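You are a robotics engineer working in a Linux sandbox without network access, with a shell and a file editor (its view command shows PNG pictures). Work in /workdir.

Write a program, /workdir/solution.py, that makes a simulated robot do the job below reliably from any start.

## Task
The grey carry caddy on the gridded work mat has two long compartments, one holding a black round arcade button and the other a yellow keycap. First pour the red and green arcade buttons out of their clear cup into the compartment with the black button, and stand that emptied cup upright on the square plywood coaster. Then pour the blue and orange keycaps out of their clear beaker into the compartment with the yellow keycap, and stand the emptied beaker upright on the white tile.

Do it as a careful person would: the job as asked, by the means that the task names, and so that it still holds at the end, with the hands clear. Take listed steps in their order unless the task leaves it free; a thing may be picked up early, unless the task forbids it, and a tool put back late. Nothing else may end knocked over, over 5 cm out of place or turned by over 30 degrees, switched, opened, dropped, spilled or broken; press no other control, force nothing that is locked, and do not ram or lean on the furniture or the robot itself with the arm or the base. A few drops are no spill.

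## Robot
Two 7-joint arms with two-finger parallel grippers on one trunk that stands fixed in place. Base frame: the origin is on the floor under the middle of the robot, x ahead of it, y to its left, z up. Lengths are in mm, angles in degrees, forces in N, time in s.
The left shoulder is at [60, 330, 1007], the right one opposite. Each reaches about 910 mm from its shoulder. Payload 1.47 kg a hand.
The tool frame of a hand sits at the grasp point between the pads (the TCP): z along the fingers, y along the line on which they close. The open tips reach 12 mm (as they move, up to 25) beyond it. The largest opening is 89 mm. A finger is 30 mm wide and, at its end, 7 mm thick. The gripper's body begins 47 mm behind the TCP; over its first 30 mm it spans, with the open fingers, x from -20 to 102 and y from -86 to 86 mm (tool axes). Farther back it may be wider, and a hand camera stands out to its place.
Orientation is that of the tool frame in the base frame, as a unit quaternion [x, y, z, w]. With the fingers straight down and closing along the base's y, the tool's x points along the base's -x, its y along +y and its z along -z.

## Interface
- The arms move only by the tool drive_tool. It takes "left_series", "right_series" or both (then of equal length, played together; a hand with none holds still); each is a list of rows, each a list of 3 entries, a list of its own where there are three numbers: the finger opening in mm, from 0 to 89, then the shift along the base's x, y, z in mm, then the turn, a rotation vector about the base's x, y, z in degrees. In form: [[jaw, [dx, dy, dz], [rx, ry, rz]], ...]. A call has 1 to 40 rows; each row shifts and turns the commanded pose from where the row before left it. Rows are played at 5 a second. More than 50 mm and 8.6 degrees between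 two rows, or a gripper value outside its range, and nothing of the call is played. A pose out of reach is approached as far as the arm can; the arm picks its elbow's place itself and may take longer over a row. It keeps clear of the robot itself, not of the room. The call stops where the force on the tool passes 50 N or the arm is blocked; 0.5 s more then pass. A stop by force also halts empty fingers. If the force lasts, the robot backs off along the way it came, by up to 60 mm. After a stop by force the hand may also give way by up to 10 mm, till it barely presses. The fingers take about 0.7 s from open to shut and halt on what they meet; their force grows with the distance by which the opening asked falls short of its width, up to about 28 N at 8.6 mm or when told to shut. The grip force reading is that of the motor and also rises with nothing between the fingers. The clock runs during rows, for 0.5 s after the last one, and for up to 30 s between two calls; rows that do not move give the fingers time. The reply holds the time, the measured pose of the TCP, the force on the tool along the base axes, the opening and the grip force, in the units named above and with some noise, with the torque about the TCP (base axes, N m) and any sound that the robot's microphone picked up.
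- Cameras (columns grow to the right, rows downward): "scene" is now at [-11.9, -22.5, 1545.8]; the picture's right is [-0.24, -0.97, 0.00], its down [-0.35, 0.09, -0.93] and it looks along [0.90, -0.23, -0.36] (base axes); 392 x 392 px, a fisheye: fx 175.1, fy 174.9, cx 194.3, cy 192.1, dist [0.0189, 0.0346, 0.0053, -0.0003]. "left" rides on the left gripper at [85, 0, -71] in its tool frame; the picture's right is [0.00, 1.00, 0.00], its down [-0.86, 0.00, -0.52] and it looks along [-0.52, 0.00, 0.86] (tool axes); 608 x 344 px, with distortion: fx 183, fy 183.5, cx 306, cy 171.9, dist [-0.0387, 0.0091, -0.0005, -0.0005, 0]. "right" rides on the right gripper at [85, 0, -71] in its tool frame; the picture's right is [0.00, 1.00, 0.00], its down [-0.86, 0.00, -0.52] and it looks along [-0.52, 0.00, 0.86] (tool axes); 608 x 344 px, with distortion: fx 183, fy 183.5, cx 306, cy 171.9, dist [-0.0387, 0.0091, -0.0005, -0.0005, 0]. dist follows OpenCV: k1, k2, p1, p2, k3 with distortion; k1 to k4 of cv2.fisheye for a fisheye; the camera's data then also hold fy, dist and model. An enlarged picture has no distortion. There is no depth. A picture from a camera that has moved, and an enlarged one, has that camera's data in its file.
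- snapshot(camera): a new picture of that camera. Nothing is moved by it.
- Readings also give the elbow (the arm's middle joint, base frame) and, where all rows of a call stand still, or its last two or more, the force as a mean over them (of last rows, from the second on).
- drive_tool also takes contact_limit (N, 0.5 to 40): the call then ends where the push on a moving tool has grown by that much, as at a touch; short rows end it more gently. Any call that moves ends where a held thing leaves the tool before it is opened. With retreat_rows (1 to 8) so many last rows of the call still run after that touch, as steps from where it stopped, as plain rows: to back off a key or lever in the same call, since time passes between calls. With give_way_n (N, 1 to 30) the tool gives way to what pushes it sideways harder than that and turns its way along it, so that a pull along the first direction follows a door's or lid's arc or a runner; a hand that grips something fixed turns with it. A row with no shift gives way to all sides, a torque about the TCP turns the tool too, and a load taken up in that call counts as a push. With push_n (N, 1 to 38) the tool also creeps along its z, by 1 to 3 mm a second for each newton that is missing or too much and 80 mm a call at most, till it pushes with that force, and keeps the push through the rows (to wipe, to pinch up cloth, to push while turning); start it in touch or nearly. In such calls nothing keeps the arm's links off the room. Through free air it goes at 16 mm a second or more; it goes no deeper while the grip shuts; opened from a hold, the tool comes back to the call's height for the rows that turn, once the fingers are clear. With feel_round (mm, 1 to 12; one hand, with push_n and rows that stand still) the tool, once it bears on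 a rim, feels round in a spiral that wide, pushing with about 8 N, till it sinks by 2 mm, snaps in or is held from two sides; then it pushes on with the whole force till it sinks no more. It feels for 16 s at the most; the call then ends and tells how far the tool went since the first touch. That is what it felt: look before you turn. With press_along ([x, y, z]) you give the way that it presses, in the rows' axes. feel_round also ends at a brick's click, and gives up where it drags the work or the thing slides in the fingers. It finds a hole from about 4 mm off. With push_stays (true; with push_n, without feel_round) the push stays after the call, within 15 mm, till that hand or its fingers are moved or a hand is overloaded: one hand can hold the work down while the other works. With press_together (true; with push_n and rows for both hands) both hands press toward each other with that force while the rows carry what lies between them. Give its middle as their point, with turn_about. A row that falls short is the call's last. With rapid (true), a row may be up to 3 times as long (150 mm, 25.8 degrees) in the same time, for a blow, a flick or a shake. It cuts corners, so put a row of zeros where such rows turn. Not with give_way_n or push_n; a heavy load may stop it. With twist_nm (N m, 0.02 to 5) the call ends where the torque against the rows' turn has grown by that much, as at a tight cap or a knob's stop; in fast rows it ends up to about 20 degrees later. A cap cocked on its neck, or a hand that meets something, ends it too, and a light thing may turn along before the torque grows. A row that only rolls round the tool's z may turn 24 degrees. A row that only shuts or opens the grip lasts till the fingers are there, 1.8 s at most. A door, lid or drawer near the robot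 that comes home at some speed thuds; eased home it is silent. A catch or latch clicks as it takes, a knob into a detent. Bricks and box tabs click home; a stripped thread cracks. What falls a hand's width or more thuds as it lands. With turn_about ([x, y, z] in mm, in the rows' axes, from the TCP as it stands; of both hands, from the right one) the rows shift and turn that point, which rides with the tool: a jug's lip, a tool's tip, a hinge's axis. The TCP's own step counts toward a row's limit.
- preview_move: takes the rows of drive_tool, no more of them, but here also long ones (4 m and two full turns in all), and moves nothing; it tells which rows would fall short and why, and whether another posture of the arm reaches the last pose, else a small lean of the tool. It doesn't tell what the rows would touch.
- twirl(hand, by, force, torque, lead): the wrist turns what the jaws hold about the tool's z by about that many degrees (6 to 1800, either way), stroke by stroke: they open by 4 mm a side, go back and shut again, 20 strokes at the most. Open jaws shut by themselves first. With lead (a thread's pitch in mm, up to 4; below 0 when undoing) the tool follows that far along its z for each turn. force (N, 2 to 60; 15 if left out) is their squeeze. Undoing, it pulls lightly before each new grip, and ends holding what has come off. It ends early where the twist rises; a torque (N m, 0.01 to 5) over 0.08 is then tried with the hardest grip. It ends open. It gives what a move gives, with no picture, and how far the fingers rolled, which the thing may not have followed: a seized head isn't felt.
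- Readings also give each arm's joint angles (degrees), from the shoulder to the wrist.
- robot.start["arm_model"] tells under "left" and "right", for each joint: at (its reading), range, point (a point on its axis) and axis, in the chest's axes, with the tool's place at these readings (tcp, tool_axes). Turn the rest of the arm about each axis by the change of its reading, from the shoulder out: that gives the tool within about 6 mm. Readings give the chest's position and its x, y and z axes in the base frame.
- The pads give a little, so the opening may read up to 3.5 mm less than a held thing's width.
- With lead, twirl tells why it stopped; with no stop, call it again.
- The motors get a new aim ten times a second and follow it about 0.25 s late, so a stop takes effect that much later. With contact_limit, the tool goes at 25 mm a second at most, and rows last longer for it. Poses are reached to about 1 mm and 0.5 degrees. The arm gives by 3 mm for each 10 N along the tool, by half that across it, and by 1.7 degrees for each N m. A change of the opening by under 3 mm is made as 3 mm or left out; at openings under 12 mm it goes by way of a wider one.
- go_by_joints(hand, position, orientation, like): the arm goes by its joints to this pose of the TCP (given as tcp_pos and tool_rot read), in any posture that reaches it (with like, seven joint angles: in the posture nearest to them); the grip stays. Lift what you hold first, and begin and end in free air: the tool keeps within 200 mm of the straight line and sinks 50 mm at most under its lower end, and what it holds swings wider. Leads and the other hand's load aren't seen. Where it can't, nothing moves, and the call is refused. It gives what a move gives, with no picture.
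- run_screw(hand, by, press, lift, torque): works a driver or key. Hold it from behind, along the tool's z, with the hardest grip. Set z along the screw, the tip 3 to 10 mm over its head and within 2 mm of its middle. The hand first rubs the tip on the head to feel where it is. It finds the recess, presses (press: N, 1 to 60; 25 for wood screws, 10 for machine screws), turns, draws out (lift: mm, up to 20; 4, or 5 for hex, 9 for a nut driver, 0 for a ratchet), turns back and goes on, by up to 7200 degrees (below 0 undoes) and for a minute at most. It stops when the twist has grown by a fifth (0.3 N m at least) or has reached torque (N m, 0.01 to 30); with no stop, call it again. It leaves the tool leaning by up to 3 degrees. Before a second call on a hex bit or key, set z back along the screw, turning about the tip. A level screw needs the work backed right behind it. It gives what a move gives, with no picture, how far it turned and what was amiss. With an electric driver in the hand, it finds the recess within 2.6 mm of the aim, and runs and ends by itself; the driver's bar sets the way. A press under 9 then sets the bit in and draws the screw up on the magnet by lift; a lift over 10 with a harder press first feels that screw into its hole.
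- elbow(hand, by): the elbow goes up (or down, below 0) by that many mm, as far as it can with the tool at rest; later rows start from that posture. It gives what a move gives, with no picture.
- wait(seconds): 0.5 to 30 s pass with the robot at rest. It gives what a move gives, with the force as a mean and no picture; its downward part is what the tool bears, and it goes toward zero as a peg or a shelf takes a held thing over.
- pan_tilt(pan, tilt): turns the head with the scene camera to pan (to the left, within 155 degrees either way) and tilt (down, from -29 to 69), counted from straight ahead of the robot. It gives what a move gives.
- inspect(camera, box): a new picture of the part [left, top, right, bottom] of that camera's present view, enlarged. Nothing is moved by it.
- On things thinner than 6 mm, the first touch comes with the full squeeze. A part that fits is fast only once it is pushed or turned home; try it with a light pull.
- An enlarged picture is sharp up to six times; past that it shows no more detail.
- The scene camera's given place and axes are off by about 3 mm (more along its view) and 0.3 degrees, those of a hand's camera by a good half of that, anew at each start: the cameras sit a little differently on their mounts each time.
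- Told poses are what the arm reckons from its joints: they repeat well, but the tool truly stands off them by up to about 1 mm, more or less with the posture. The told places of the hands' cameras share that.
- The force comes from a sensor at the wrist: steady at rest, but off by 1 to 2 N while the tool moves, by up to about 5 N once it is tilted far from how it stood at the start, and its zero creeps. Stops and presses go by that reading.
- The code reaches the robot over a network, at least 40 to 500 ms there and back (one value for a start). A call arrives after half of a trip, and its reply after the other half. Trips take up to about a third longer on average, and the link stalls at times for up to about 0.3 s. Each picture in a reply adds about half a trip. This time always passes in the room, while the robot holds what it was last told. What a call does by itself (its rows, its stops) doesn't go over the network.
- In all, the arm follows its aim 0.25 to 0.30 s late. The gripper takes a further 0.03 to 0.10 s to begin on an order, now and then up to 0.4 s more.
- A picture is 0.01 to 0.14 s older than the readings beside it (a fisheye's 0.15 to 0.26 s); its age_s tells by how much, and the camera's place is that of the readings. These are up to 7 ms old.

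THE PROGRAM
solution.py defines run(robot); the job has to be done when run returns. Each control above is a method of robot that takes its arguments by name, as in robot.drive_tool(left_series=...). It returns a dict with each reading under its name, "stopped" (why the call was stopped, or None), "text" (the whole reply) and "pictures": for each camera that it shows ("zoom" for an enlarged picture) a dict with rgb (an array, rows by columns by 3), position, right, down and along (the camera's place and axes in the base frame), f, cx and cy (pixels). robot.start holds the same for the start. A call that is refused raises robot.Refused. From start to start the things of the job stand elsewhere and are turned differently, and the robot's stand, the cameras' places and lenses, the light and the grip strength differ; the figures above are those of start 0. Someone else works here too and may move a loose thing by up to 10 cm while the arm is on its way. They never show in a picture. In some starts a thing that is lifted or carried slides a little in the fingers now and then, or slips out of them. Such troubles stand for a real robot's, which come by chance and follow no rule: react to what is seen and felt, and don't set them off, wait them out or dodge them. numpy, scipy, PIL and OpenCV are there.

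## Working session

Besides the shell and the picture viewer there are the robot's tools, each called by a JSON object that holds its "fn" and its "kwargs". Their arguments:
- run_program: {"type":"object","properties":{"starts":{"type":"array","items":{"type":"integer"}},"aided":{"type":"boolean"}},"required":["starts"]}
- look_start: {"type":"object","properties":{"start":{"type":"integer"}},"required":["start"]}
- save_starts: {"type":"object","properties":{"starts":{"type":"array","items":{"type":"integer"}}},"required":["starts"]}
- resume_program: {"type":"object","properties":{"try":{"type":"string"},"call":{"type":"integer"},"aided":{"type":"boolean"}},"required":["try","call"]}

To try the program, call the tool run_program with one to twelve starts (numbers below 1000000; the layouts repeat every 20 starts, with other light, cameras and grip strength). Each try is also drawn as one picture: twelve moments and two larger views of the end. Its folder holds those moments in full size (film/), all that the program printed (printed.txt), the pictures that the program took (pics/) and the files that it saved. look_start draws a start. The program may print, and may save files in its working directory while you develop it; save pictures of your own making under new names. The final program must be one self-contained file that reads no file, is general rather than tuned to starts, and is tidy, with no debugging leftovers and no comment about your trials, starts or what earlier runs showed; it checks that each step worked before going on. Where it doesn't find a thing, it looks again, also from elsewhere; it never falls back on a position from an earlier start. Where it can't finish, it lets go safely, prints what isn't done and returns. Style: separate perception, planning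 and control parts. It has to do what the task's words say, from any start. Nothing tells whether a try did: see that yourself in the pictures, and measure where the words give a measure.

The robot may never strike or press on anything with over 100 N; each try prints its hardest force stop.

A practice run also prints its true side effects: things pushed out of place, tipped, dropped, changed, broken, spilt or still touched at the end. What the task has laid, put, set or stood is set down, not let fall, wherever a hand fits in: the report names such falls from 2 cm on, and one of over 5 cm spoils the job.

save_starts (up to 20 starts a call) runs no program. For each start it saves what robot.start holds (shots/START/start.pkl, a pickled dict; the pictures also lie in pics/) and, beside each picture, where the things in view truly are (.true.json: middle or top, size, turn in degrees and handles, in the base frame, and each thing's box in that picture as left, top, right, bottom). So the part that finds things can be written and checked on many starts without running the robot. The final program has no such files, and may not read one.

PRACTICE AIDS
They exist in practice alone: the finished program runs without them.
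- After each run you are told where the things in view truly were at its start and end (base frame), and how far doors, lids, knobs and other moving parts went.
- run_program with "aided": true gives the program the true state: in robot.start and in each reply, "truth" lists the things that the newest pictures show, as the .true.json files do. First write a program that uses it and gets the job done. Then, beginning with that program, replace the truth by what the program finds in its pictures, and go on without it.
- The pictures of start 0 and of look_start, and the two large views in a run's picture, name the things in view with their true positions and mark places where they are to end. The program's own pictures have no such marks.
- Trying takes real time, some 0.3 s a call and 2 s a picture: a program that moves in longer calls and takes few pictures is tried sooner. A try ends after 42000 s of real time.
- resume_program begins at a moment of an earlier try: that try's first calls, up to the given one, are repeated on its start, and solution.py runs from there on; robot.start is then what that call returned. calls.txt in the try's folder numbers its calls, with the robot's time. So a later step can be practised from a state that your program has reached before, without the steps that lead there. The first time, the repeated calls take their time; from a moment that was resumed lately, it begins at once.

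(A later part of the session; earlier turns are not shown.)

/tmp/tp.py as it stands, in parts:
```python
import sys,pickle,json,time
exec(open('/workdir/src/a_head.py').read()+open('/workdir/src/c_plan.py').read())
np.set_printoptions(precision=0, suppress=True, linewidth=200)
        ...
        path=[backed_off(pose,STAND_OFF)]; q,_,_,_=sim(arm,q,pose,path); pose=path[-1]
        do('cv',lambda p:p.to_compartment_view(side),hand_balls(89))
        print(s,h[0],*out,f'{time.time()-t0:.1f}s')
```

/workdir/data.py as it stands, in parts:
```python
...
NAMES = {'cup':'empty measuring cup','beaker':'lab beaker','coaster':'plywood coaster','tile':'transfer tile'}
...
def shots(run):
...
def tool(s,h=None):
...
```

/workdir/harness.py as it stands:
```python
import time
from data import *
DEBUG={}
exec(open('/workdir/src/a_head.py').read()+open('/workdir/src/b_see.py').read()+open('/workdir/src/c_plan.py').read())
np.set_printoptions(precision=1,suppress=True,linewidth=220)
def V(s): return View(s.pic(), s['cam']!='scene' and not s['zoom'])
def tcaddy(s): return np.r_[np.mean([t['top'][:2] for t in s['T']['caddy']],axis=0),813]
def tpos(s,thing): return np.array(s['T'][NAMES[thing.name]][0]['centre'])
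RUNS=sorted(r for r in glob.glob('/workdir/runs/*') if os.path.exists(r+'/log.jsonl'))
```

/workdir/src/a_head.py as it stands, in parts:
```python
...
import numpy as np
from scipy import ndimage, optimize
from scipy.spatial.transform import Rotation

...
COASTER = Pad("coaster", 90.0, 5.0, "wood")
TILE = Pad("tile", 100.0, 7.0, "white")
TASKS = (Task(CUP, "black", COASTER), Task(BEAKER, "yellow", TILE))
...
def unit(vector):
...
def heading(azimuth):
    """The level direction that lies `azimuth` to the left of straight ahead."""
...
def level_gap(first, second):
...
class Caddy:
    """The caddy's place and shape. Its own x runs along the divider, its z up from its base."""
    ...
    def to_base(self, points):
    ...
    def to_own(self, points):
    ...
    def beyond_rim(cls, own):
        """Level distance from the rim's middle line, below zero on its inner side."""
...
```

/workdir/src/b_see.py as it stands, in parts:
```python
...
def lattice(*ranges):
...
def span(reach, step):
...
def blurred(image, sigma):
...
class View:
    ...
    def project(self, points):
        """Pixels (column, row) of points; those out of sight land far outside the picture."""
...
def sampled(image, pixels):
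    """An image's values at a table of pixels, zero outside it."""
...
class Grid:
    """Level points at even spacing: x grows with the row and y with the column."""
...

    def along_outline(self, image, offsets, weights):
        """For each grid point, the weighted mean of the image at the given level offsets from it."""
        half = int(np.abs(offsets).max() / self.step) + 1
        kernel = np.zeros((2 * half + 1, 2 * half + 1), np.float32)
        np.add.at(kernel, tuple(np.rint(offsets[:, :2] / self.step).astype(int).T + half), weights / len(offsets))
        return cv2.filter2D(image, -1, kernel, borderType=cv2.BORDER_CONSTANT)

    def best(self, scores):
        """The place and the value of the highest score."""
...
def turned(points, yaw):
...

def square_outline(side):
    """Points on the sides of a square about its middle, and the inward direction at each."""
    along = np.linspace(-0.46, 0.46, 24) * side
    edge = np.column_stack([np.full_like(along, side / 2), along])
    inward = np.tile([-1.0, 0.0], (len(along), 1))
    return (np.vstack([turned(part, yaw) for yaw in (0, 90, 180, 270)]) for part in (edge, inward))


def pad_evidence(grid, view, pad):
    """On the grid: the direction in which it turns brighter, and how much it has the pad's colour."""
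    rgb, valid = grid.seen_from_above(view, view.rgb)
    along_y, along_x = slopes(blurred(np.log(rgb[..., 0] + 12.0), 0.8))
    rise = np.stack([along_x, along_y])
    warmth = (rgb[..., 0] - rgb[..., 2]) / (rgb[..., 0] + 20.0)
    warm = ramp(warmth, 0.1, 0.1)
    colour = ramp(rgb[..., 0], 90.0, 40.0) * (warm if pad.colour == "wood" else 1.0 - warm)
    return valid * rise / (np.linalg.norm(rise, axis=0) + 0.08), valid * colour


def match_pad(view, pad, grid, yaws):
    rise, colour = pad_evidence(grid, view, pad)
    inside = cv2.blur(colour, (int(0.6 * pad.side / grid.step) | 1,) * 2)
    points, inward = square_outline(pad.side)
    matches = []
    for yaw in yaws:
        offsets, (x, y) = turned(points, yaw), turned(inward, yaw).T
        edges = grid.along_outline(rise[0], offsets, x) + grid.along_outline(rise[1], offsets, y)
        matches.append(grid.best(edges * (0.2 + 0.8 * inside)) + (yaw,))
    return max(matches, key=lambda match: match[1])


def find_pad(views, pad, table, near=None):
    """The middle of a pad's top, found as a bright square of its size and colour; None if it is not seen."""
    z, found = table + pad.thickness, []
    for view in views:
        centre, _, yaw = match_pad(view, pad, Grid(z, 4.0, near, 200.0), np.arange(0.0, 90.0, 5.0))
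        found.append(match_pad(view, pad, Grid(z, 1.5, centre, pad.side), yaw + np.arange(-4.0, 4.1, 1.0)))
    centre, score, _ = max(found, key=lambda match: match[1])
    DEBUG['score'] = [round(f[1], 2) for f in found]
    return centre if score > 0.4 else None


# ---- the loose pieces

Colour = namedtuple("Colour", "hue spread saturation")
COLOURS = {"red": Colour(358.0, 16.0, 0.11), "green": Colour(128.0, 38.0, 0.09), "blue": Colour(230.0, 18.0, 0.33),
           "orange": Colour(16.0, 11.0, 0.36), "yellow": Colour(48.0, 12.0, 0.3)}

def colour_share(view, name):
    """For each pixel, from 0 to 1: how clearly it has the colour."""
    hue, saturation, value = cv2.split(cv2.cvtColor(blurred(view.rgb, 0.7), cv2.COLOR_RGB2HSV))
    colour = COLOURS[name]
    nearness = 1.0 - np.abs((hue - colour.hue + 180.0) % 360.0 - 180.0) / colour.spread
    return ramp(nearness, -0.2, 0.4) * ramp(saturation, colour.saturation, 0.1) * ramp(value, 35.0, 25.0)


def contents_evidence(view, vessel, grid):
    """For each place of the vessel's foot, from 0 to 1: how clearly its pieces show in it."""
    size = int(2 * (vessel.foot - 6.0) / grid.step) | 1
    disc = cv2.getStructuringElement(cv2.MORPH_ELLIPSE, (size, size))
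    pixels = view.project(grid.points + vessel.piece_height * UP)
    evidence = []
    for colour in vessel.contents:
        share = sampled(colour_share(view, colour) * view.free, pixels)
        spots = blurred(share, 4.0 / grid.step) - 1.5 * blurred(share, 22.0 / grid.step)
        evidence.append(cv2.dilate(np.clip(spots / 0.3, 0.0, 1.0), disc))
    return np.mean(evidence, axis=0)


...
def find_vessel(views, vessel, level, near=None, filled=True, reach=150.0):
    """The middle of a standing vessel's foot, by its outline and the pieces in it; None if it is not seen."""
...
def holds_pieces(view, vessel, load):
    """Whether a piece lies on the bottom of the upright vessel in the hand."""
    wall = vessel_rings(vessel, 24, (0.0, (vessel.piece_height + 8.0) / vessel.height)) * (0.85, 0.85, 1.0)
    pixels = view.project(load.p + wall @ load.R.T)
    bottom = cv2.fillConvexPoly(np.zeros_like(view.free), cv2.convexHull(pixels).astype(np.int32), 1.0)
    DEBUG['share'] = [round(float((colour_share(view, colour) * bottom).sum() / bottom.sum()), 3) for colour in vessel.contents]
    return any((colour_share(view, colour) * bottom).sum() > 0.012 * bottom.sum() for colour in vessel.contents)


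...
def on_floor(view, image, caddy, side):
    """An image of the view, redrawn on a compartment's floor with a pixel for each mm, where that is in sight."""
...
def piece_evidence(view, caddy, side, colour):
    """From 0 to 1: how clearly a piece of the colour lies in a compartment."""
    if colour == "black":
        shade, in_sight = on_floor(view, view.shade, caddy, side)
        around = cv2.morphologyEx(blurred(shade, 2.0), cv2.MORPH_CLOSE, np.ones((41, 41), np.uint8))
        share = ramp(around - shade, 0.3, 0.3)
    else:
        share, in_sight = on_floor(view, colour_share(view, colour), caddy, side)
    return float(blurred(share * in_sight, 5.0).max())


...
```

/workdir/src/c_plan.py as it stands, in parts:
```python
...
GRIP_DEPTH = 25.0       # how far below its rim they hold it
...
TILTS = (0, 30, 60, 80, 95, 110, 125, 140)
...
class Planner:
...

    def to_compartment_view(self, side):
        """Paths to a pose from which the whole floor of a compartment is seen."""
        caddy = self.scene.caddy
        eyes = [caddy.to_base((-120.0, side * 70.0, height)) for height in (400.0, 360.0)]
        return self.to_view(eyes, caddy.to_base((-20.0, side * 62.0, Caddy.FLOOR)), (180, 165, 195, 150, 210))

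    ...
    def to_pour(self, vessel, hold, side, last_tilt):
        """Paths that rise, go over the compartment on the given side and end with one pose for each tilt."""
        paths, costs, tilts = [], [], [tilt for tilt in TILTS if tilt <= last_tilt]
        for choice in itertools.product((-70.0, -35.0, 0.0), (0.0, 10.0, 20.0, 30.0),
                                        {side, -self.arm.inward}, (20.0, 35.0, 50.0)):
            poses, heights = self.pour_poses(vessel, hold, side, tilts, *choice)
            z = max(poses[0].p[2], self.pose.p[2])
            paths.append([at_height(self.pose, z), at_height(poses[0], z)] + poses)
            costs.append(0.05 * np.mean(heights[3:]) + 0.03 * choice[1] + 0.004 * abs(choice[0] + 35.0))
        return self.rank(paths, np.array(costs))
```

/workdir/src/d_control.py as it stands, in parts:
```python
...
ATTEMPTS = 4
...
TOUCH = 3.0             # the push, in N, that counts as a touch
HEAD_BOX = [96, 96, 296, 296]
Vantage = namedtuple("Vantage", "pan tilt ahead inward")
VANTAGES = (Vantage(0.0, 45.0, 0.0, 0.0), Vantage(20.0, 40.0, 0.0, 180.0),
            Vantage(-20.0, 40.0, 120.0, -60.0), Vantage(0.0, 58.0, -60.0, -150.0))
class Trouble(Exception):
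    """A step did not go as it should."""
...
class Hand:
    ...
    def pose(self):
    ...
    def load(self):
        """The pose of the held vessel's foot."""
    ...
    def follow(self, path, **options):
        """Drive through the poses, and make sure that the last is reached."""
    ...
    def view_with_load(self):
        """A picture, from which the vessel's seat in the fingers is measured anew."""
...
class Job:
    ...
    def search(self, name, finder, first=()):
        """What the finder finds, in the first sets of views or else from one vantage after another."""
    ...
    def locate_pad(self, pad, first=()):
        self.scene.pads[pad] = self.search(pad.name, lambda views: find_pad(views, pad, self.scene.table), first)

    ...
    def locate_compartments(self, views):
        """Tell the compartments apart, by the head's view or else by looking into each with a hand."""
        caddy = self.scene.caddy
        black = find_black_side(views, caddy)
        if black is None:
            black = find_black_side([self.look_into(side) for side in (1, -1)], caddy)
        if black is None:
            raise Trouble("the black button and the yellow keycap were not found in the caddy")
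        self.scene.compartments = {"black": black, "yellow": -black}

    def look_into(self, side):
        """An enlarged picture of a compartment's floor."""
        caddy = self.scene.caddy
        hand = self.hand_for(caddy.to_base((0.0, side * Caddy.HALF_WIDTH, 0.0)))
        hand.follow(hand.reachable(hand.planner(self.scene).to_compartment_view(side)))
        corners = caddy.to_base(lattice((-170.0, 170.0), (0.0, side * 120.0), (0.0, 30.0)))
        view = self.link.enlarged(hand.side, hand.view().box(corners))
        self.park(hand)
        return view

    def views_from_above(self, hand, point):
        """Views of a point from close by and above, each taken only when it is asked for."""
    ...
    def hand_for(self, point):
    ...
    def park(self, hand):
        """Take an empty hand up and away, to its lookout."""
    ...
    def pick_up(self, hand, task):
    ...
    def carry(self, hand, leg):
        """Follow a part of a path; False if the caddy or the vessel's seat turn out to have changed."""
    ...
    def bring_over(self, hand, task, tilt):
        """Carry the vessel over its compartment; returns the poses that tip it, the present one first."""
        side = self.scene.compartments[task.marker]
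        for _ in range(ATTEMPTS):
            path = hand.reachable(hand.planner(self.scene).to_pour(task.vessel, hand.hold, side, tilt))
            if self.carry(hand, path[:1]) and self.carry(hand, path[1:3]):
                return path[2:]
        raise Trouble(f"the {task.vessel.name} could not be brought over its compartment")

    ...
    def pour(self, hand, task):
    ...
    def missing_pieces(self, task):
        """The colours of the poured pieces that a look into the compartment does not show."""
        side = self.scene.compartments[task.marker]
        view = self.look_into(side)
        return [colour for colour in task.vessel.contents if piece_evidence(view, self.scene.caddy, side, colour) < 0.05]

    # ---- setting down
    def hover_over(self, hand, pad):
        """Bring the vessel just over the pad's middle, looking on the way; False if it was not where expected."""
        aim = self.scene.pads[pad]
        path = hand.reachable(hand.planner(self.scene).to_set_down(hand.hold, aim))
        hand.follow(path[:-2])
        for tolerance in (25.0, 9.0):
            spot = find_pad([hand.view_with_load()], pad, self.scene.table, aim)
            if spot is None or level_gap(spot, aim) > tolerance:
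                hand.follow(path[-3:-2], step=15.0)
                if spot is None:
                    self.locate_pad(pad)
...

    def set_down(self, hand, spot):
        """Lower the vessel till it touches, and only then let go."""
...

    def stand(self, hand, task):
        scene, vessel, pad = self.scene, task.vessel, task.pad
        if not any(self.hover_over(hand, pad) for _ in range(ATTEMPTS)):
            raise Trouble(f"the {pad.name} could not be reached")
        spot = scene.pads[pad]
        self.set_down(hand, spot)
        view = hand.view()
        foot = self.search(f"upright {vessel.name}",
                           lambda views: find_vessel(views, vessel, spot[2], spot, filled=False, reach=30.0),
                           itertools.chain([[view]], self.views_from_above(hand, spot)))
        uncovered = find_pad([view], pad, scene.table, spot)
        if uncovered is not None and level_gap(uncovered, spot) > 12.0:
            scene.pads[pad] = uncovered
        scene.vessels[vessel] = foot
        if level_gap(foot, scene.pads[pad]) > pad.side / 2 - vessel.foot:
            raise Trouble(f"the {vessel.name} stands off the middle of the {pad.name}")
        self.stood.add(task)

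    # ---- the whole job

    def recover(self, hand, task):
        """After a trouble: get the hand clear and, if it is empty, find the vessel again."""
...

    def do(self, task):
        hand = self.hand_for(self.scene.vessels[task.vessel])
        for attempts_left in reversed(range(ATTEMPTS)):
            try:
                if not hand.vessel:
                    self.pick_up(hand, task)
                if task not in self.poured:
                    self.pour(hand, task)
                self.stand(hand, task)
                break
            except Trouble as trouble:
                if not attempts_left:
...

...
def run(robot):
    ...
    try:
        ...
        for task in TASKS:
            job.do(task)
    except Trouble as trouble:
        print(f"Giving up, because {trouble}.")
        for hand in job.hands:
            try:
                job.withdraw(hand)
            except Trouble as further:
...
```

```bash
cd /workdir && cat > /tmp/t9.py <<'EOF'
import sys; sys.path.insert(0,'/workdir')
from harness import *
import pickle
def maps(view,pad,grid,yaws):
    rise, colour = pad_evidence(grid, view, pad)
    inside = cv2.blur(colour, (int(0.6 * pad.side / grid.step) | 1,) * 2)
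    along = np.linspace(-0.46, 0.46, 24) * pad.side
    edge = np.column_stack([np.full_like(along, pad.side / 2), along])
    A=[];B=[]
    for yaw in yaws:
        sides=[]
        for k in range(4):
            h=heading(yaw+90*k)
            sides.append(grid.along_outline(-(rise[0]*np.float32(h[0])+rise[1]*np.float32(h[1])), turned(edge,yaw+90*k), np.ones(24)))
        sides=np.array(sides)
        A.append(sides.mean(0)*(0.2+0.8*inside)); B.append((sides.sum(0)-sides.max(0))/3*(0.2+0.8*inside))
    return np.max(A,0),np.max(B,0)
rows=[]
for r in RUNS:
    S=shots(r)
    for pad in (COASTER,TILE):
        for s in S:
            if NAMES[pad.name] not in s['T']: continue
            kind='survey' if 'survey' in s['stack'] else 'hover' if 'hover_over' in s['stack'] and 'locate_pad' not in s['stack'] else None
            if kind is None: continue
            if kind=='hover' and (s['cam']=='right')!=(pad==COASTER): continue
            t=tpos(s,pad); v=V(s)
            g=Grid(813+pad.thickness,4.0,None if kind=='survey' else t,200.)
            far=np.linalg.norm(g.points[...,:2]-t[:2],axis=-1)
            res=[]
            vis=sampled(v.free,v.project((t+lattice((-50,50),(-50,50),(0,)))[None])).min()>0.99
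            for M in maps(v,pad,g,np.arange(0,90,5.)):
                f=g.best(M*(far>40))
                res+=[M[far<12].max(),f[1]]
            rows.append((r[14:],pad.name,kind,s['n'],vis,*res,f[0][:2].round()))
pickle.dump(rows,open('/tmp/pad.pkl','wb'))
for pad in ('coaster','tile'):
  for kind in ('survey','hover'):
    R=[x for x in rows if x[1]==pad and x[2]==kind]
    a=np.array([x[5:9] for x in R]); vis=np.array([x[4] for x in R])
    np.set_printoptions(precision=2)
    print(pad,kind,len(R),vis.sum())
    for i,n in enumerate(('A true','A false','B true','B false')):
        print('   ',n,np.percentile(a[vis,i] if 'true' in n else a[:,i],[0,5,25,50,75,95,100]))
EOF
time python3 /tmp/t9.py
```

```text
coaster survey 49 32
    A true [0.3  0.58 0.71 0.75 0.78 0.8  0.81]
    A false [0.28 0.29 0.34 0.37 0.4  0.43 0.44]
    B true [0.24 0.54 0.69 0.74 0.78 0.8  0.81]
    B false [0.13 0.18 0.25 0.27 0.31 0.33 0.34]
coaster hover 4 4
    A true [0.48 0.51 0.65 0.71 0.74 0.79 0.8 ]
    A false [0.2  0.2  0.21 0.21 0.21 0.23 0.23]
    B true [0.47 0.5  0.64 0.7  0.73 0.78 0.79]
    B false [0.08 0.08 0.1  0.12 0.14 0.15 0.16]
tile survey 49 42
    A true [0.57 0.66 0.71 0.74 0.77 0.8  0.81]
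    A false [0.16 0.18 0.25 0.34 0.4  0.46 0.48]
    B true [0.54 0.63 0.69 0.73 0.76 0.79 0.79]
    B false [0.11 0.12 0.2  0.28 0.31 0.4  0.41]
tile hover 4 2
    A true [0.7  0.7  0.71 0.72 0.73 0.74 0.74]
    A false [0.17 0.17 0.18 0.19 0.2  0.21 0.21]
    B true [0.68 0.68 0.69 0.7  0.72 0.73 0.73]
    B false [0.12 0.12 0.13 0.14 0.15 0.16 0.16]
real	0m30.266s
user	0m29.791s
sys	0m0.443s
```

```bash
cd /workdir && python3 - <<'EOF'
import re
p='src/b_see.py'; s=open(p).read()
a=s.index('def square_outline'); b=s.index('def pad_evidence')
s=s[:a]+s[b:]
a=s.index('def match_pad'); b=s.index('# ---- the loose pieces')
s=s[:a]+'''def match_pad(view, pad, grid, yaws):
    """The best place, score and yaw. The clearest side is left out, so that a mere edge or corner counts little."""
    rise, colour = pad_evidence(grid, view, pad)
    inside = cv2.blur(colour, (int(0.6 * pad.side / grid.step) | 1,) * 2)
    edge = pad.side * lattice((0.5,), span(0.46, 0.04))
    matches = []
    for yaw in yaws:
        sides = np.array([grid.along_outline(np.tensordot(-heading(out)[:2], rise, 1), turned(edge, out))
                          for out in yaw + np.arange(0.0, 360.0, 90.0)])
        edges = (sides.sum(axis=0) - sides.max(axis=0)) / 3
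        matches.append(grid.best(edges * (0.2 + 0.8 * inside)) + (yaw,))
    return max(matches, key=lambda match: match[1])


def find_pad(views, pad, table, near=None):
    """The middle of a pad's top, found as a bright square of its size and colour; None if it is not seen."""
    z, found = table + pad.thickness, []
    for view in views:
        centre, _, yaw = match_pad(view, pad, Grid(z, 4.0, near, 200.0), np.arange(0.0, 90.0, 5.0))
        found.append(match_pad(view, pad, Grid(z, 1.5, centre, pad.side), yaw + span(4.0, 1.0)))
    centre, score, _ = max(found, key=lambda match: match[1])
    DEBUG['score'] = [round(f[1], 2) for f in found]
    expected = near is not None and level_gap(centre, near) < 25.0
    return centre if score > (0.2 if expected else 0.45) else None


'''+s[b:]
s=s.replace("def along_outline(self, image, offsets, weights):","def along_outline(self, image, offsets, weights=1.0):")
open(p,'w').write(s)
EOF
cat > /tmp/t6.py <<'EOF'
import sys; sys.path.insert(0,'/workdir')
from harness import *
for r in RUNS:
    S=shots(r); N={s['n']:s for s in S}; o=[]
    for pad,ns in ((COASTER,(31,33,37)),(TILE,(69,71,75))):
        if r[14:17]>'008':
            ns=[s['n'] for s in S if ('stand' in s['stack']) and (s['cam']=='right')==(pad==COASTER)]
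        for n in ns:
            s=N[n]; t=tpos(s,pad); p=find_pad([V(s)],pad,813.,t+[5,4,0]); a=unit(tool(s)[1][:,2]*[1,1,0])
            o+=[None if p is None else np.round([(p-t)@a,(p-t)@tool(s)[1][:,1]]).astype(int),DEBUG['score'][0]]
        vs=[V(s) for s in S if 'survey' in s['stack']]
        t0=time.time(); p=find_pad(vs,pad,813.); o+=['S',None if p is None else (p-t)[:2].round(),max(DEBUG['score']),round(time.time()-t0,1),'|']
    print(r[14:].ljust(12),*o)
EOF
python3 /tmp/t6.py
```

```text
007_start7   [-4 -2] 0.74 [-5  0] 0.52 [-4 -2] 0.39 S [ 0. -2.] 0.75 1.0 | [-2 -2] 0.69 [-2 -2] 0.6 [-4 -2] 0.68 S [-2.  1.] 0.71 0.9 |
008_start10  [ 2 -1] 0.69 [ 3 -1] 0.45 [ 2 -2] 0.27 S [ 2. -3.] 0.69 1.0 | [-1 -1] 0.71 [-2  1] 0.59 [-4 -1] 0.67 S [-3.  0.] 0.71 1.0 |
008_start11  [1 0] 0.71 [0 0] 0.58 [0 0] 0.42 S [-0. -0.] 0.72 1.0 | [ 0 -4] 0.66 [-1 -3] 0.61 [-3 -3] 0.66 S [-3. -4.] 0.64 1.0 |
008_start13  [ 0 -3] 0.7 [-2 -2] 0.52 [-3 -1] 0.35 S [ 1. -4.] 0.73 0.9 | [-3  1] 0.67 [-3  1] 0.6 [-4  1] 0.68 S [-2.  0.] 0.65 1.0 |
008_start14  [ 2 -1] 0.74 [1 0] 0.65 [1 0] 0.33 S [ 1. -0.] 0.7 0.9 | [-3 -1] 0.73 [-3 -1] 0.67 [-5 -1] 0.73 S [-3. -0.] 0.72 0.9 |
008_start15  [-2 -1] 0.75 [-3  0] 0.55 [-2 -1] 0.45 S [-1. -2.] 0.77 0.9 | [ 2 -1] 0.71 [ 2 -1] 0.68 [ 0 -2] 0.72 S [ 2. -0.] 0.71 1.0 |
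008_start16  [ 0 -2] 0.72 [ 0 -1] 0.59 [ 0 -1] 0.41 S [ 2. -1.] 0.67 0.9 | [-4  0] 0.65 [-2  2] 0.51 [-5  1] 0.67 S [-4.  0.] 0.63 1.0 |
008_start17  [-3 -3] 0.68 [-5 -2] 0.48 [-6 -1] 0.27 S [ 0. -3.] 0.66 1.0 | [ 1 -1] 0.63 [0 0] 0.57 [-1  0] 0.66 S [-1. -2.] 0.67 1.0 |
008_start18  [0 0] 0.73 [0 0] 0.59 [0 0] 0.41 S [-2.  2.] 0.67 0.9 | [ 1 -3] 0.67 [ 1 -3] 0.65 [ 0 -4] 0.68 S [-4. -3.] 0.71 1.0 |
008_start19  [ 0 -1] 0.76 [-1  0] 0.58 [-2 -1] 0.34 S [-0. -1.] 0.78 0.9 | [-1 -1] 0.72 [-1 -1] 0.62 [-3  0] 0.7 S [-1.  1.] 0.75 1.0 |
008_start20  [-4 -1] 0.72 [-6 -1] 0.48 [-6 -1] 0.28 S [-2. -2.] 0.64 0.9 | [-2  1] 0.67 [-2  0] 0.6 [-3  0] 0.69 S [-2.  1.] 0.65 1.0 |
008_start8   [-5 -3] 0.74 [-5 -3] 0.54 [-6 -2] 0.47 S [4. 0.] 0.73 0.9 | [0 0] 0.67 [0 0] 0.62 [-2 -1] 0.66 S [-2.  0.] 0.67 0.9 |
008_start9   [-1 -1] 0.7 [-1 -1] 0.52 [-2 -2] 0.34 S [-2. -2.] 0.65 0.9 | [-1 -2] 0.65 [-1 -2] 0.57 [-4 -2] 0.67 S [-4. -0.] 0.65 0.9 |
009_start21  [-7  1] 0.76 [-7  1] 0.65 [-8  0] 0.43 S [-4. -2.] 0.74 1.5 | [-4 -2] 0.69 [-3 -1] 0.68 [-3 -2] 0.71 S [-4. -1.] 0.77 1.5 |
009_start22  [1 0] 0.66 [2 0] 0.46 [ 1 -1] 0.31 S None 0.36 1.6 | [ 2 -1] 0.66 [2 0] 0.6 [0 0] 0.69 S [0. 0.] 0.69 1.6 |
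```

```bash
cd /workdir && python3 - <<'EOF'
import pickle
R=pickle.load(open('/tmp/pad.pkl','rb'))
for x in sorted(R,key=lambda x:-x[8])[:22]: print(x[:5],round(x[8],2),x[9])
EOF
```

```text
('008_start10', 'tile', 'survey', 4, np.True_) 0.41 [ 688. -124.]
('009_start21', 'tile', 'survey', 10, np.True_) 0.41 [ 636. -112.]
('008_start15', 'tile', 'survey', 4, np.True_) 0.41 [ 592. -108.]
('009_start22', 'tile', 'survey', 6, np.True_) 0.39 [ 604. -132.]
('009_start21', 'tile', 'survey', 6, np.True_) 0.38 [ 548. -112.]
('008_start16', 'tile', 'survey', 4, np.True_) 0.38 [ 672. -144.]
('008_start18', 'tile', 'survey', 4, np.True_) 0.36 [668.  40.]
('008_start19', 'tile', 'survey', 4, np.True_) 0.36 [616. -60.]
('008_start8', 'tile', 'survey', 4, np.True_) 0.35 [680.  -4.]
('007_start7', 'tile', 'survey', 4, np.True_) 0.35 [668. -68.]
('009_start22', 'coaster', 'survey', 8, np.False_) 0.34 [ 400. -236.]
('009_start22', 'tile', 'survey', 8, np.True_) 0.34 [ 592. -256.]
('008_start10', 'coaster', 'survey', 6, np.True_) 0.34 [ 396. -232.]
('008_start14', 'coaster', 'survey', 6, np.True_) 0.34 [ 400. -232.]
('008_start20', 'tile', 'survey', 4, np.True_) 0.33 [ 820. -108.]
('008_start19', 'coaster', 'survey', 6, np.True_) 0.33 [ 400. -216.]
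('008_start16', 'coaster', 'survey', 6, np.True_) 0.32 [ 400. -232.]
('008_start8', 'coaster', 'survey', 6, np.True_) 0.32 [ 396. -236.]
('008_start17', 'coaster', 'survey', 6, np.True_) 0.32 [ 400. -236.]
('008_start18', 'coaster', 'survey', 6, np.True_) 0.31 [ 396. -248.]
('009_start21', 'coaster', 'survey', 8, np.True_) 0.31 [ 388. -248.]
('008_start9', 'coaster', 'survey', 6, np.True_) 0.31 [ 536. -376.]
```

```bash
cd /workdir && cat > /tmp/t10.py <<'EOF'
import sys; sys.path.insert(0,'/workdir')
from harness import *
np.set_printoptions(precision=2)
for r in RUNS:
    S=shots(r)
    for s in S:
        if not (s['zoom'] and s['cam']!='scene'): continue
        v=V(s); names=[k for k in s['fresh'] if 'button' in k or 'keycap' in k]
        hsv=cv2.cvtColor(blurred(v.rgb,0.7),cv2.COLOR_RGB2HSV)
        c=Caddy(tcaddy(s),0.); side=-1 if s['cam']=='right' else 1
        o=[]
        for k in names:
            for t in s['fresh'][k]:
                p=np.array(t['centre']); 
                if (p[1]-c.centre[1])*side<0: continue
                x,y=v.project(p[None])[0].astype(int); w=hsv[max(y-12,0):y+13,max(x-12,0):x+13].reshape(-1,3)
                if not len(w): continue
                w=w[np.argsort(-w[:,1]*np.minimum(w[:,2],80))[:60]]
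                o.append(np.median(w,0))
        fl=np.median(on_floor(v,hsv,c,side)[0].reshape(-1,3),0)
        print(r[14:].ljust(12),s['cam'][0],*o,'floor',fl,[round(piece_evidence(v,c,side,k),2) for k in ('red','green','blue','orange','yellow','black')])
EOF
python3 /tmp/t10.py
```

```text
009_start21  r [  2.66   0.73 136.86] [132.79   0.64 157.98] [ 40.75   0.13 260.59] floor [ 65.42   0.02 134.32] [0.67, 0.99, 0.0, 0.02, 0.0, 0.86]
009_start21  l [224.93   0.58 143.6 ] [ 21.9    0.85 172.6 ] [ 46.19   0.8  127.25] floor [147.46   0.01 128.  ] [0.03, 0.0, 0.56, 0.7, 0.87, 0.5]
009_start22  r [  2.66   0.69 164.35] [130.74   0.55 124.09] [ 36.09   0.04 109.91] floor [ 41.36   0.03 118.4 ] [0.69, 0.65, 0.0, 0.01, 0.0, 0.87]
009_start22  l [227.12   0.37 168.4 ] [ 20.03   0.74 216.43] [ 46.09   0.79 170.23] floor [ 42.44   0.03 136.6 ] [0.02, 0.0, 0.15, 0.88, 0.87, 0.76]
```

```bash
cd /workdir && python3 - <<'EOF'
def sub(p,pairs):
    s=open(p).read()
    for a,b in pairs:
        assert s.count(a)==1,(p,a,s.count(a))
        s=s.replace(a,b)
    open(p,'w').write(s)
sub('src/a_head.py',[("from scipy import ndimage, optimize\n","")])
sub('src/b_see.py',[
("def match_pad(view, pad, grid, yaws):","def match_pad(view, pad, caddy, grid, yaws):"),
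("""    inside = cv2.blur(colour, (int(0.6 * pad.side / grid.step) | 1,) * 2)
""","""    inside = cv2.blur(colour, (int(0.6 * pad.side / grid.step) | 1,) * 2)
    weight = (0.2 + 0.8 * inside) * (Caddy.beyond_rim(caddy.to_own(grid.points)) > 0.0)
"""),
("grid.best(edges * (0.2 + 0.8 * inside))","grid.best(edges * weight)"),
("def find_pad(views, pad, table, near=None):","def find_pad(views, pad, caddy, near=None):"),
("z, found = table + pad.thickness, []","z, found = caddy.centre[2] + pad.thickness, []"),
("match_pad(view, pad, Grid(z, 4.0","match_pad(view, pad, caddy, Grid(z, 4.0"),
("match_pad(view, pad, Grid(z, 1.5","match_pad(view, pad, caddy, Grid(z, 1.5"),
("def colour_share(view, name):","def colour_share(view, colour):"),
("    colour = COLOURS[name]\n",""),
("sampled(colour_share(view, colour) * view.free, pixels)","sampled(colour_share(view, COLOURS[colour]) * view.free, pixels)"),
("""    DEBUG['share'] = [round(float((colour_share(view, colour) * bottom).sum() / bottom.sum()), 3) for colour in vessel.contents]
    return any((colour_share(view, colour) * bottom).sum() > 0.012 * bottom.sum() for colour in vessel.contents)
""","""    shares = [np.average(colour_share(view, COLOURS[colour]), weights=bottom) for colour in vessel.contents]
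    DEBUG['share'] = np.round(shares, 3)
    return max(shares) > 0.012
"""),
("""        share, in_sight = on_floor(view, colour_share(view, colour), caddy, side)
""","""        against_grey = COLOURS[colour]._replace(saturation=0.18)
        share, in_sight = on_floor(view, colour_share(view, against_grey), caddy, side)
"""),
])
sub('src/c_plan.py',[
("""    def to_compartment_view(self, side):
        \"\"\"Paths to a pose from which the whole floor of a compartment is seen.\"\"\"
        caddy = self.scene.caddy
        eyes = [caddy.to_base((-120.0, side * 70.0, height)) for height in (400.0, 360.0)]
""","""    def to_compartment_view(self, side, along):
        \"\"\"Paths to a pose that sees a compartment's floor from over the given place along it.\"\"\"
        caddy = self.scene.caddy
        eyes = [caddy.to_base((along, side * 70.0, height)) for height in (400.0, 360.0)]
"""),
("""        \"\"\"Paths that rise, go over the compartment on the given side and end with one pose for each tilt.\"\"\"
        paths, costs, tilts = [], [], [tilt for tilt in TILTS if tilt <= last_tilt]
""","""        \"\"\"Paths that rise above the caddy's handle, go over a compartment and end with one pose for each tilt.\"\"\"
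        paths, costs, tilts = [], [], [tilt for tilt in TILTS if tilt <= last_tilt]
        over_handle = self.scene.table + Caddy.TOP + 15.0 + vessel.height - GRIP_DEPTH
"""),
("z = max(poses[0].p[2], self.pose.p[2])","z = max(poses[0].p[2], self.pose.p[2], over_handle)"),
])
sub('src/d_control.py',[
("lambda views: find_pad(views, pad, self.scene.table), first)","lambda views: find_pad(views, pad, self.scene.caddy), first)"),
("[self.look_into(side) for side in (1, -1)]","[self.look_into(side, LOOK_PLACES[0]) for side in (1, -1)]"),
("def look_into(self, side):","def look_into(self, side, along):"),
("to_compartment_view(side)","to_compartment_view(side, along)"),
("HEAD_BOX = [96, 96, 296, 296]\n","HEAD_BOX = [96, 96, 296, 296]\nLOOK_PLACES = (-120.0, -10.0)   # places along a compartment from which a hand looks into it\n"),
("""            if self.carry(hand, path[:1]) and self.carry(hand, path[1:3]):
                return path[2:]
""","""            if self.carry(hand, path[:1]) and self.carry(hand, path[1:2]):
                hand.follow(path[2:3], step=20.0)
                return path[2:]
"""),
("""        \"\"\"The colours of the poured pieces that a look into the compartment does not show.\"\"\"
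        side = self.scene.compartments[task.marker]
        view = self.look_into(side)
        return [colour for colour in task.vessel.contents if piece_evidence(view, self.scene.caddy, side, colour) < 0.05]
""","""        \"\"\"The colours of the poured pieces that looks into the compartment do not show.\"\"\"
        side, missing = self.scene.compartments[task.marker], task.vessel.contents
        for along in LOOK_PLACES:
            if missing:
                view = self.look_into(side, along)
                missing = [colour for colour in missing if piece_evidence(view, self.scene.caddy, side, colour) < 0.1]
        return missing
"""),
("find_pad([hand.view_with_load()], pad, self.scene.table, aim)","find_pad([hand.view_with_load()], pad, self.scene.caddy, aim)"),
("""    def stand(self, hand, task):
        scene, vessel, pad = self.scene, task.vessel, task.pad
        if not any(self.hover_over(hand, pad) for _ in range(ATTEMPTS)):
            raise Trouble(f"the {pad.name} could not be reached")
        spot = scene.pads[pad]
        self.set_down(hand, spot)
        view = hand.view()
        foot = self.search(f"upright {vessel.name}",
                           lambda views: find_vessel(views, vessel, spot[2], spot, filled=False, reach=30.0),
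                           itertools.chain([[view]], self.views_from_above(hand, spot)))
        uncovered = find_pad([view], pad, scene.table, spot)
        if uncovered is not None and level_gap(uncovered, spot) > 12.0:
            scene.pads[pad] = uncovered
        scene.vessels[vessel] = foot
        if level_gap(foot, scene.pads[pad]) > pad.side / 2 - vessel.foot:
            raise Trouble(f"the {vessel.name} stands off the middle of the {pad.name}")
        self.stood.add(task)
""","""    def stand(self, hand, task):
        if not any(self.hover_over(hand, task.pad) for _ in range(ATTEMPTS)):
            raise Trouble(f"the {task.pad.name} could not be reached")
        self.set_down(hand, self.scene.pads[task.pad])
        self.confirm_standing(hand, task, [[hand.view()]])

    def confirm_standing(self, hand, task, first=()):
        \"\"\"Make sure that the vessel is seen upright and wholly on its pad.\"\"\"
        scene, vessel, pad = self.scene, task.vessel, task.pad
        self.stood.discard(task)
        for views in itertools.chain(first, self.views_from_above(hand, scene.pads[pad])):
            spot = find_pad(views, pad, scene.caddy, scene.pads[pad])
            if spot is not None:
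                scene.pads[pad] = spot
            foot = find_vessel(views, vessel, scene.pads[pad][2], scene.pads[pad], filled=False, reach=30.0)
            if foot is not None and level_gap(foot, scene.pads[pad]) < pad.side / 2 - vessel.foot:
                scene.vessels[vessel] = foot
                self.stood.add(task)
                return
        raise Trouble(f"the {vessel.name} is not seen standing on the {pad.name}")
"""),
("""    def do(self, task):
        hand = self.hand_for(self.scene.vessels[task.vessel])
        for attempts_left in reversed(range(ATTEMPTS)):
            try:
                if not hand.vessel:
                    self.pick_up(hand, task)
                if task not in self.poured:
                    self.pour(hand, task)
                self.stand(hand, task)
                break
""","""    def advance(self, hand, task):
        \"\"\"Take the steps of a task that are still to be taken.\"\"\"
        if task in self.stood:
            self.confirm_standing(hand, task)
            return
        if not hand.vessel:
            self.pick_up(hand, task)
        if task not in self.poured:
            self.pour(hand, task)
        self.stand(hand, task)

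    def do(self, task):
        \"\"\"Do a task or, if it is done already, make sure that its vessel still stands.\"\"\"
        hand = self.hand_for(self.scene.vessels[task.vessel])
        for attempts_left in reversed(range(ATTEMPTS)):
            try:
                self.advance(hand, task)
                break
"""),
("""        self.park(hand)
        for colour in self.missing_pieces(task):
            print(f"Not confirmed: the {colour} piece is not seen in the compartment with the {task.marker} one.")
""","""        self.park(hand)
"""),
("""            job.do(task)
""","""            job.do(task)
            for colour in job.missing_pieces(task):
                print(f"Not done: the {colour} piece is not seen in the compartment with the {task.marker} one.")
        for task in TASKS[:-1]:
            job.do(task)
"""),
])
EOF
cat > build.sh <<'EOF'
#!/bin/bash
# build.sh dev|final [fault file]
cd /workdir
case $1 in
 dev) cat src/a_head.py src/b_see.py src/c_plan.py src/d_control.py src/z_dev.py $2 > solution.py;;
 final) cat src/a_head.py src/b_see.py src/c_plan.py src/d_control.py | grep -v '^ *DEBUG\[' > solution.py;;
esac
python3 -c "import solution"
EOF
./build.sh dev; cat /tmp/tp.py | head -70
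```

```text
import sys,pickle,json,time
exec(open('/workdir/src/a_head.py').read()+open('/workdir/src/c_plan.py').read())
np.set_printoptions(precision=0, suppress=True, linewidth=200)
def sim(arm,q,pose,path):
    P,R=fine_steps([[pose]+path]); q=np.radians(q)[None]; tr=[]
    for k in range(P.shape[1]):
        q,e,_=arm.toward(q,P[:,k],R[:,k]); tr.append(q[0])
    tr=np.array(tr); room=np.degrees(np.minimum(tr-arm.low,arm.high-tr)).min()
    return np.degrees(q[0]),room,P[0],R[0]
for s in range(0,20):
    st=pickle.load(open(f'/workdir/shots/{s}/start.pkl','rb'))
    T={}
    for c in('left','right','scene'):
        for t in json.load(open(f'/workdir/shots/{s}/pics/000_{c}.true.json'))['things']: T.setdefault(t['name'],[]).append(t)
    sc=Scene(); sc.table=813.; ys=sorted({t['top'][1] for t in T['caddy']})
    sc.caddy=Caddy([T['caddy'][0]['top'][0],np.mean(ys),813],0)
    sc.vessels={CUP:np.r_[T['empty measuring cup'][0]['centre'][:2],813],BEAKER:np.r_[T['lab beaker'][0]['centre'][:2],813]}
    pads={CUP:np.r_[T['plywood coaster'][0]['centre'][:2],818],BEAKER:np.r_[T['transfer tile'][0]['centre'][:2],820]}
    for h,v,side in (('right',CUP,-1),('left',BEAKER,1)):
        t0=time.time(); arm=Arm(st,h); pose=lookout_pose(arm); q=arm.easy_posture(pose); out=[]
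        def do(name,f,balls,cut=None,ign=None):
            global pose,q
            path=f(Planner(arm,sc,pose,q,balls))[0]
            if cut: path=path[:cut]
            q,room,P,R=sim(arm,q,pose,path); pose=path[-1]
            g=sc.clearance(placed_balls(balls,P,R),ign).min()
            out.append(f'{name}: az{(np.degrees(np.arctan2(pose.R[1,2],pose.R[0,2]))-arm.azimuth(pose.p))*arm.inward:.0f} room{room:.0f} gap{g:.0f}')
            return path
        if len(sys.argv)>2: do("v",lambda p:p.to_view_from_above(sc.vessels[v],290,55),hand_balls(89))
        do('g',lambda p:p.to_grasp(v),hand_balls(89),ign=v)
        del sc.vessels[v]; hold=usual_hold(v); B=load_balls(v,hold)
        path=do('p',lambda p:p.to_pour(v,hold,side,int(sys.argv[1])),B)
        lips=[(pp.p+(hold.p+vessel_rings(v,32,(1,))@hold.R.T)@pp.R.T)[:,2].min()-931 for pp in path[2:]]
        ax=pose.R@hold.R[:,2]
        out.append(f'lip{np.array(lips)} x{sc.caddy.to_own(pose.p)[0]:.0f} sw{np.degrees(np.arctan2(ax[1]*side,-ax[0])):.0f} q{q[4:6]}')
        back=path[2:-1][::-1]; q,_,_,_=sim(arm,q,pose,back); pose=back[-1]
        do('s',lambda p:p.to_set_down(hold,pads[v]),B)
        sc.vessels[v]=pads[v]
        path=[backed_off(pose,STAND_OFF)]; q,_,_,_=sim(arm,q,pose,path); pose=path[-1]
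        do('cv',lambda p:p.to_compartment_view(side),hand_balls(89))
        print(s,h[0],*out,f'{time.time()-t0:.1f}s')
```

```bash
cd /workdir && python3 - <<'EOF'
p='src/d_control.py'; s=open(p).read()
a="""            if self.carry(hand, path[:1]) and self.carry(hand, path[1:2]):
                hand.follow(path[2:3], step=20.0)
                return path[2:]
"""
b="""            if self.carry(hand, path[:2]) and self.carry(hand, path[2:3]):
                return path[2:]
"""
assert a in s; open(p,'w').write(s.replace(a,b))
EOF
./build.sh dev; sed -i 's/p.to_compartment_view(side),hand_balls(89))/p.to_compartment_view(side,-120.),hand_balls(89))\n        for nm,f in (("cv2",lambda p:p.to_compartment_view(side,-10.)),("va",lambda p:p.to_view_from_above(pads[v],290,55)),("vb",lambda p:p.to_view_from_above(pads[v],330,80))):\n            pose=lookout_pose(arm); q=arm.easy_posture(pose); do(nm,f,hand_balls(89))/' /tmp/tp.py; python3 /tmp/tp.py 125 | sed -E 's/lip\[[^]]*\]//; s/ q\[[^]]*\]//; s/az-?[0-9]+ //g; s/room/r/g; s/gap/g/g'
```

```text
0 r g: r30 g94 p: r47 g18  x-75 sw10 s: r49 g20 cv: r46 g55 cv2: r34 g49 va: r30 g100 vb: r28 g139 0.7s
0 l g: r30 g78 p: r31 g16  x-40 sw0 s: r39 g21 cv: r62 g54 cv2: r13 g54 va: r30 g92 vb: r31 g129 0.7s
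1 r g: r32 g97 p: r22 g17  x-41 sw10 s: r44 g20 cv: r39 g54 cv2: r33 g80 va: r30 g100 vb: r30 g139 0.7s
1 l g: r31 g79 p: r21 g16  x-39 sw10 s: r32 g22 cv: r29 g53 cv2: r33 g83 va: r30 g92 vb: r21 g130 0.7s
2 r g: r31 g79 p: r45 g17  x-41 sw10 s: r47 g20 cv: r37 g53 cv2: r34 g78 va: r30 g100 vb: r30 g139 0.7s
2 l g: r30 g85 p: r30 g16  x-40 sw10 s: r36 g22 cv: r40 g58 cv2: r33 g53 va: r30 g92 vb: r25 g129 0.8s
3 r g: r31 g97 p: r24 g18  x-40 sw10 s: r33 g20 cv: r32 g53 cv2: r33 g82 va: r30 g100 vb: r21 g139 0.7s
3 l g: r31 g75 p: r20 g17  x-39 sw-0 s: r40 g21 cv: r36 g55 cv2: r33 g80 va: r30 g92 vb: r30 g129 0.7s
4 r g: r31 g98 p: r33 g16  x-6 sw0 s: r41 g19 cv: r41 g53 cv2: r33 g83 va: r30 g100 vb: r29 g139 0.8s
4 l g: r31 g75 p: r23 g17  x-39 sw-0 s: r52 g21 cv: r44 g56 cv2: r33 g79 va: r30 g92 vb: r30 g129 0.8s
5 r g: r32 g100 p: r25 g18  x-40 sw10 s: r19 g20 cv: r19 g55 cv2: r34 g82 va: r30 g100 vb: r23 g139 0.8s
5 l g: r32 g82 p: r25 g16  x-39 sw10 s: r31 g22 cv: r28 g53 cv2: r34 g82 va: r30 g92 vb: r22 g130 0.7s
6 r g: r32 g100 p: r25 g18  x-40 sw10 s: r24 g20 cv: r25 g54 cv2: r34 g82 va: r30 g100 vb: r23 g139 0.8s
6 l g: r32 g82 p: r25 g16  x-39 sw10 s: r21 g22 cv: r21 g57 cv2: r34 g82 va: r30 g92 vb: r23 g130 0.7s
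7 r g: r31 g87 p: r35 g17  x-41 sw10 s: r62 g20 cv: r49 g57 cv2: r33 g79 va: r30 g100 vb: r32 g137 0.8s
7 l g: r30 g82 p: r24 g16  x-40 sw0 s: r31 g21 cv: r32 g55 cv2: r33 g84 va: r30 g92 vb: r27 g129 0.8s
8 r g: r31 g97 p: r24 g18  x-40 sw10 s: r36 g20 cv: r33 g56 cv2: r33 g82 va: r30 g100 vb: r27 g123 0.8s
8 l g: r31 g75 p: r20 g17  x-39 sw-0 s: r40 g21 cv: r37 g53 cv2: r33 g80 va: r30 g92 vb: r30 g129 0.7s
9 r g: r31 g95 p: r32 g18  x-75 sw10 s: r36 g20 cv: r33 g53 cv2: r33 g81 va: r30 g100 vb: r21 g139 0.8s
9 l g: r31 g77 p: r34 g16  x-5 sw0 s: r36 g21 cv: r33 g56 cv2: r33 g80 va: r30 g92 vb: r20 g130 0.7s
10 r g: r31 g93 p: r27 g17  x-41 sw10 s: r33 g20 cv: r31 g52 cv2: r33 g80 va: r30 g100 vb: r22 g139 0.7s
10 l g: r31 g79 p: r33 g16  x-5 sw0 s: r34 g21 cv: r31 g53 cv2: r33 g83 va: r30 g92 vb: r21 g130 0.7s
11 r g: r30 g81 p: r44 g17  x-76 sw10 s: r53 g20 cv: r49 g54 cv2: r34 g78 va: r30 g100 vb: r30 g139 0.7s
11 l g: r30 g84 p: r17 g16  x-40 sw0 s: r22 g21 cv: r57 g53 cv2: r33 g50 va: r30 g92 vb: r31 g129 0.7s
12 r g: r31 g94 p: r24 g17  x-41 sw10 s: r61 g20 cv: r50 g56 cv2: r33 g80 va: r30 g100 vb: r32 g137 0.7s
12 l g: r31 g79 p: r33 g16  x-5 sw0 s: r43 g21 cv: r51 g55 cv2: r33 g82 va: r30 g92 vb: r30 g129 0.7s
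13 r g: r31 g95 p: r31 g18  x-75 sw10 s: r40 g20 cv: r38 g52 cv2: r33 g81 va: r30 g100 vb: r22 g139 0.7s
13 l g: r31 g77 p: r35 g16  x-5 sw0 s: r49 g21 cv: r58 g56 cv2: r33 g81 va: r30 g92 vb: r32 g129 0.7s
14 r g: r31 g80 p: r44 g17  x-41 sw10 s: r35 g20 cv: r33 g55 cv2: r34 g78 va: r30 g100 vb: r22 g139 0.7s
14 l g: r30 g85 p: r30 g16  x-40 sw10 s: r37 g22 cv: r38 g54 cv2: r33 g52 va: r30 g92 vb: r26 g129 0.7s
15 r g: r32 g97 p: r20 g17  x-41 sw10 s: r48 g20 cv: r38 g56 cv2: r34 g80 va: r30 g100 vb: r30 g139 0.7s
15 l g: r31 g79 p: r18 g16  x-39 sw10 s: r20 g22 cv: r20 g55 cv2: r33 g83 va: r30 g92 vb: r23 g130 0.7s
16 r g: r31 g92 p: r29 g17  x-41 sw10 s: r31 g20 cv: r30 g56 cv2: r33 g79 va: r30 g100 vb: r21 g125 0.7s
16 l g: r30 g80 p: r30 g16  x-5 sw0 s: r31 g21 cv: r28 g56 cv2: r33 g83 va: r30 g92 vb: r20 g130 0.7s
17 r g: r31 g85 p: r38 g17  x-41 sw10 s: r35 g20 cv: r33 g55 cv2: r33 g79 va: r30 g100 vb: r22 g139 0.7s
17 l g: r30 g83 p: r21 g16  x-40 sw0 s: r28 g21 cv: r31 g54 cv2: r33 g85 va: r30 g92 vb: r19 g130 0.7s
18 r g: r30 g100 p: r35 g16  x-6 sw10 s: r26 g20 cv: r23 g53 cv2: r33 g84 va: r30 g100 vb: r21 g139 0.7s
18 l g: r31 g73 p: r27 g17  x-39 sw-0 s: r63 g21 cv: r51 g58 cv2: r33 g79 va: r30 g92 vb: r32 g129 0.7s
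19 r g: r32 g95 p: r33 g17  x-41 sw10 s: r41 g20 cv: r32 g54 cv2: r34 g79 va: r30 g100 vb: r30 g139 0.7s
19 l g: r30 g82 p: r23 g16  x-5 sw0 s: r31 g21 cv: r33 g53 cv2: r33 g85 va: r30 g92 vb: r21 g130 0.7s
```

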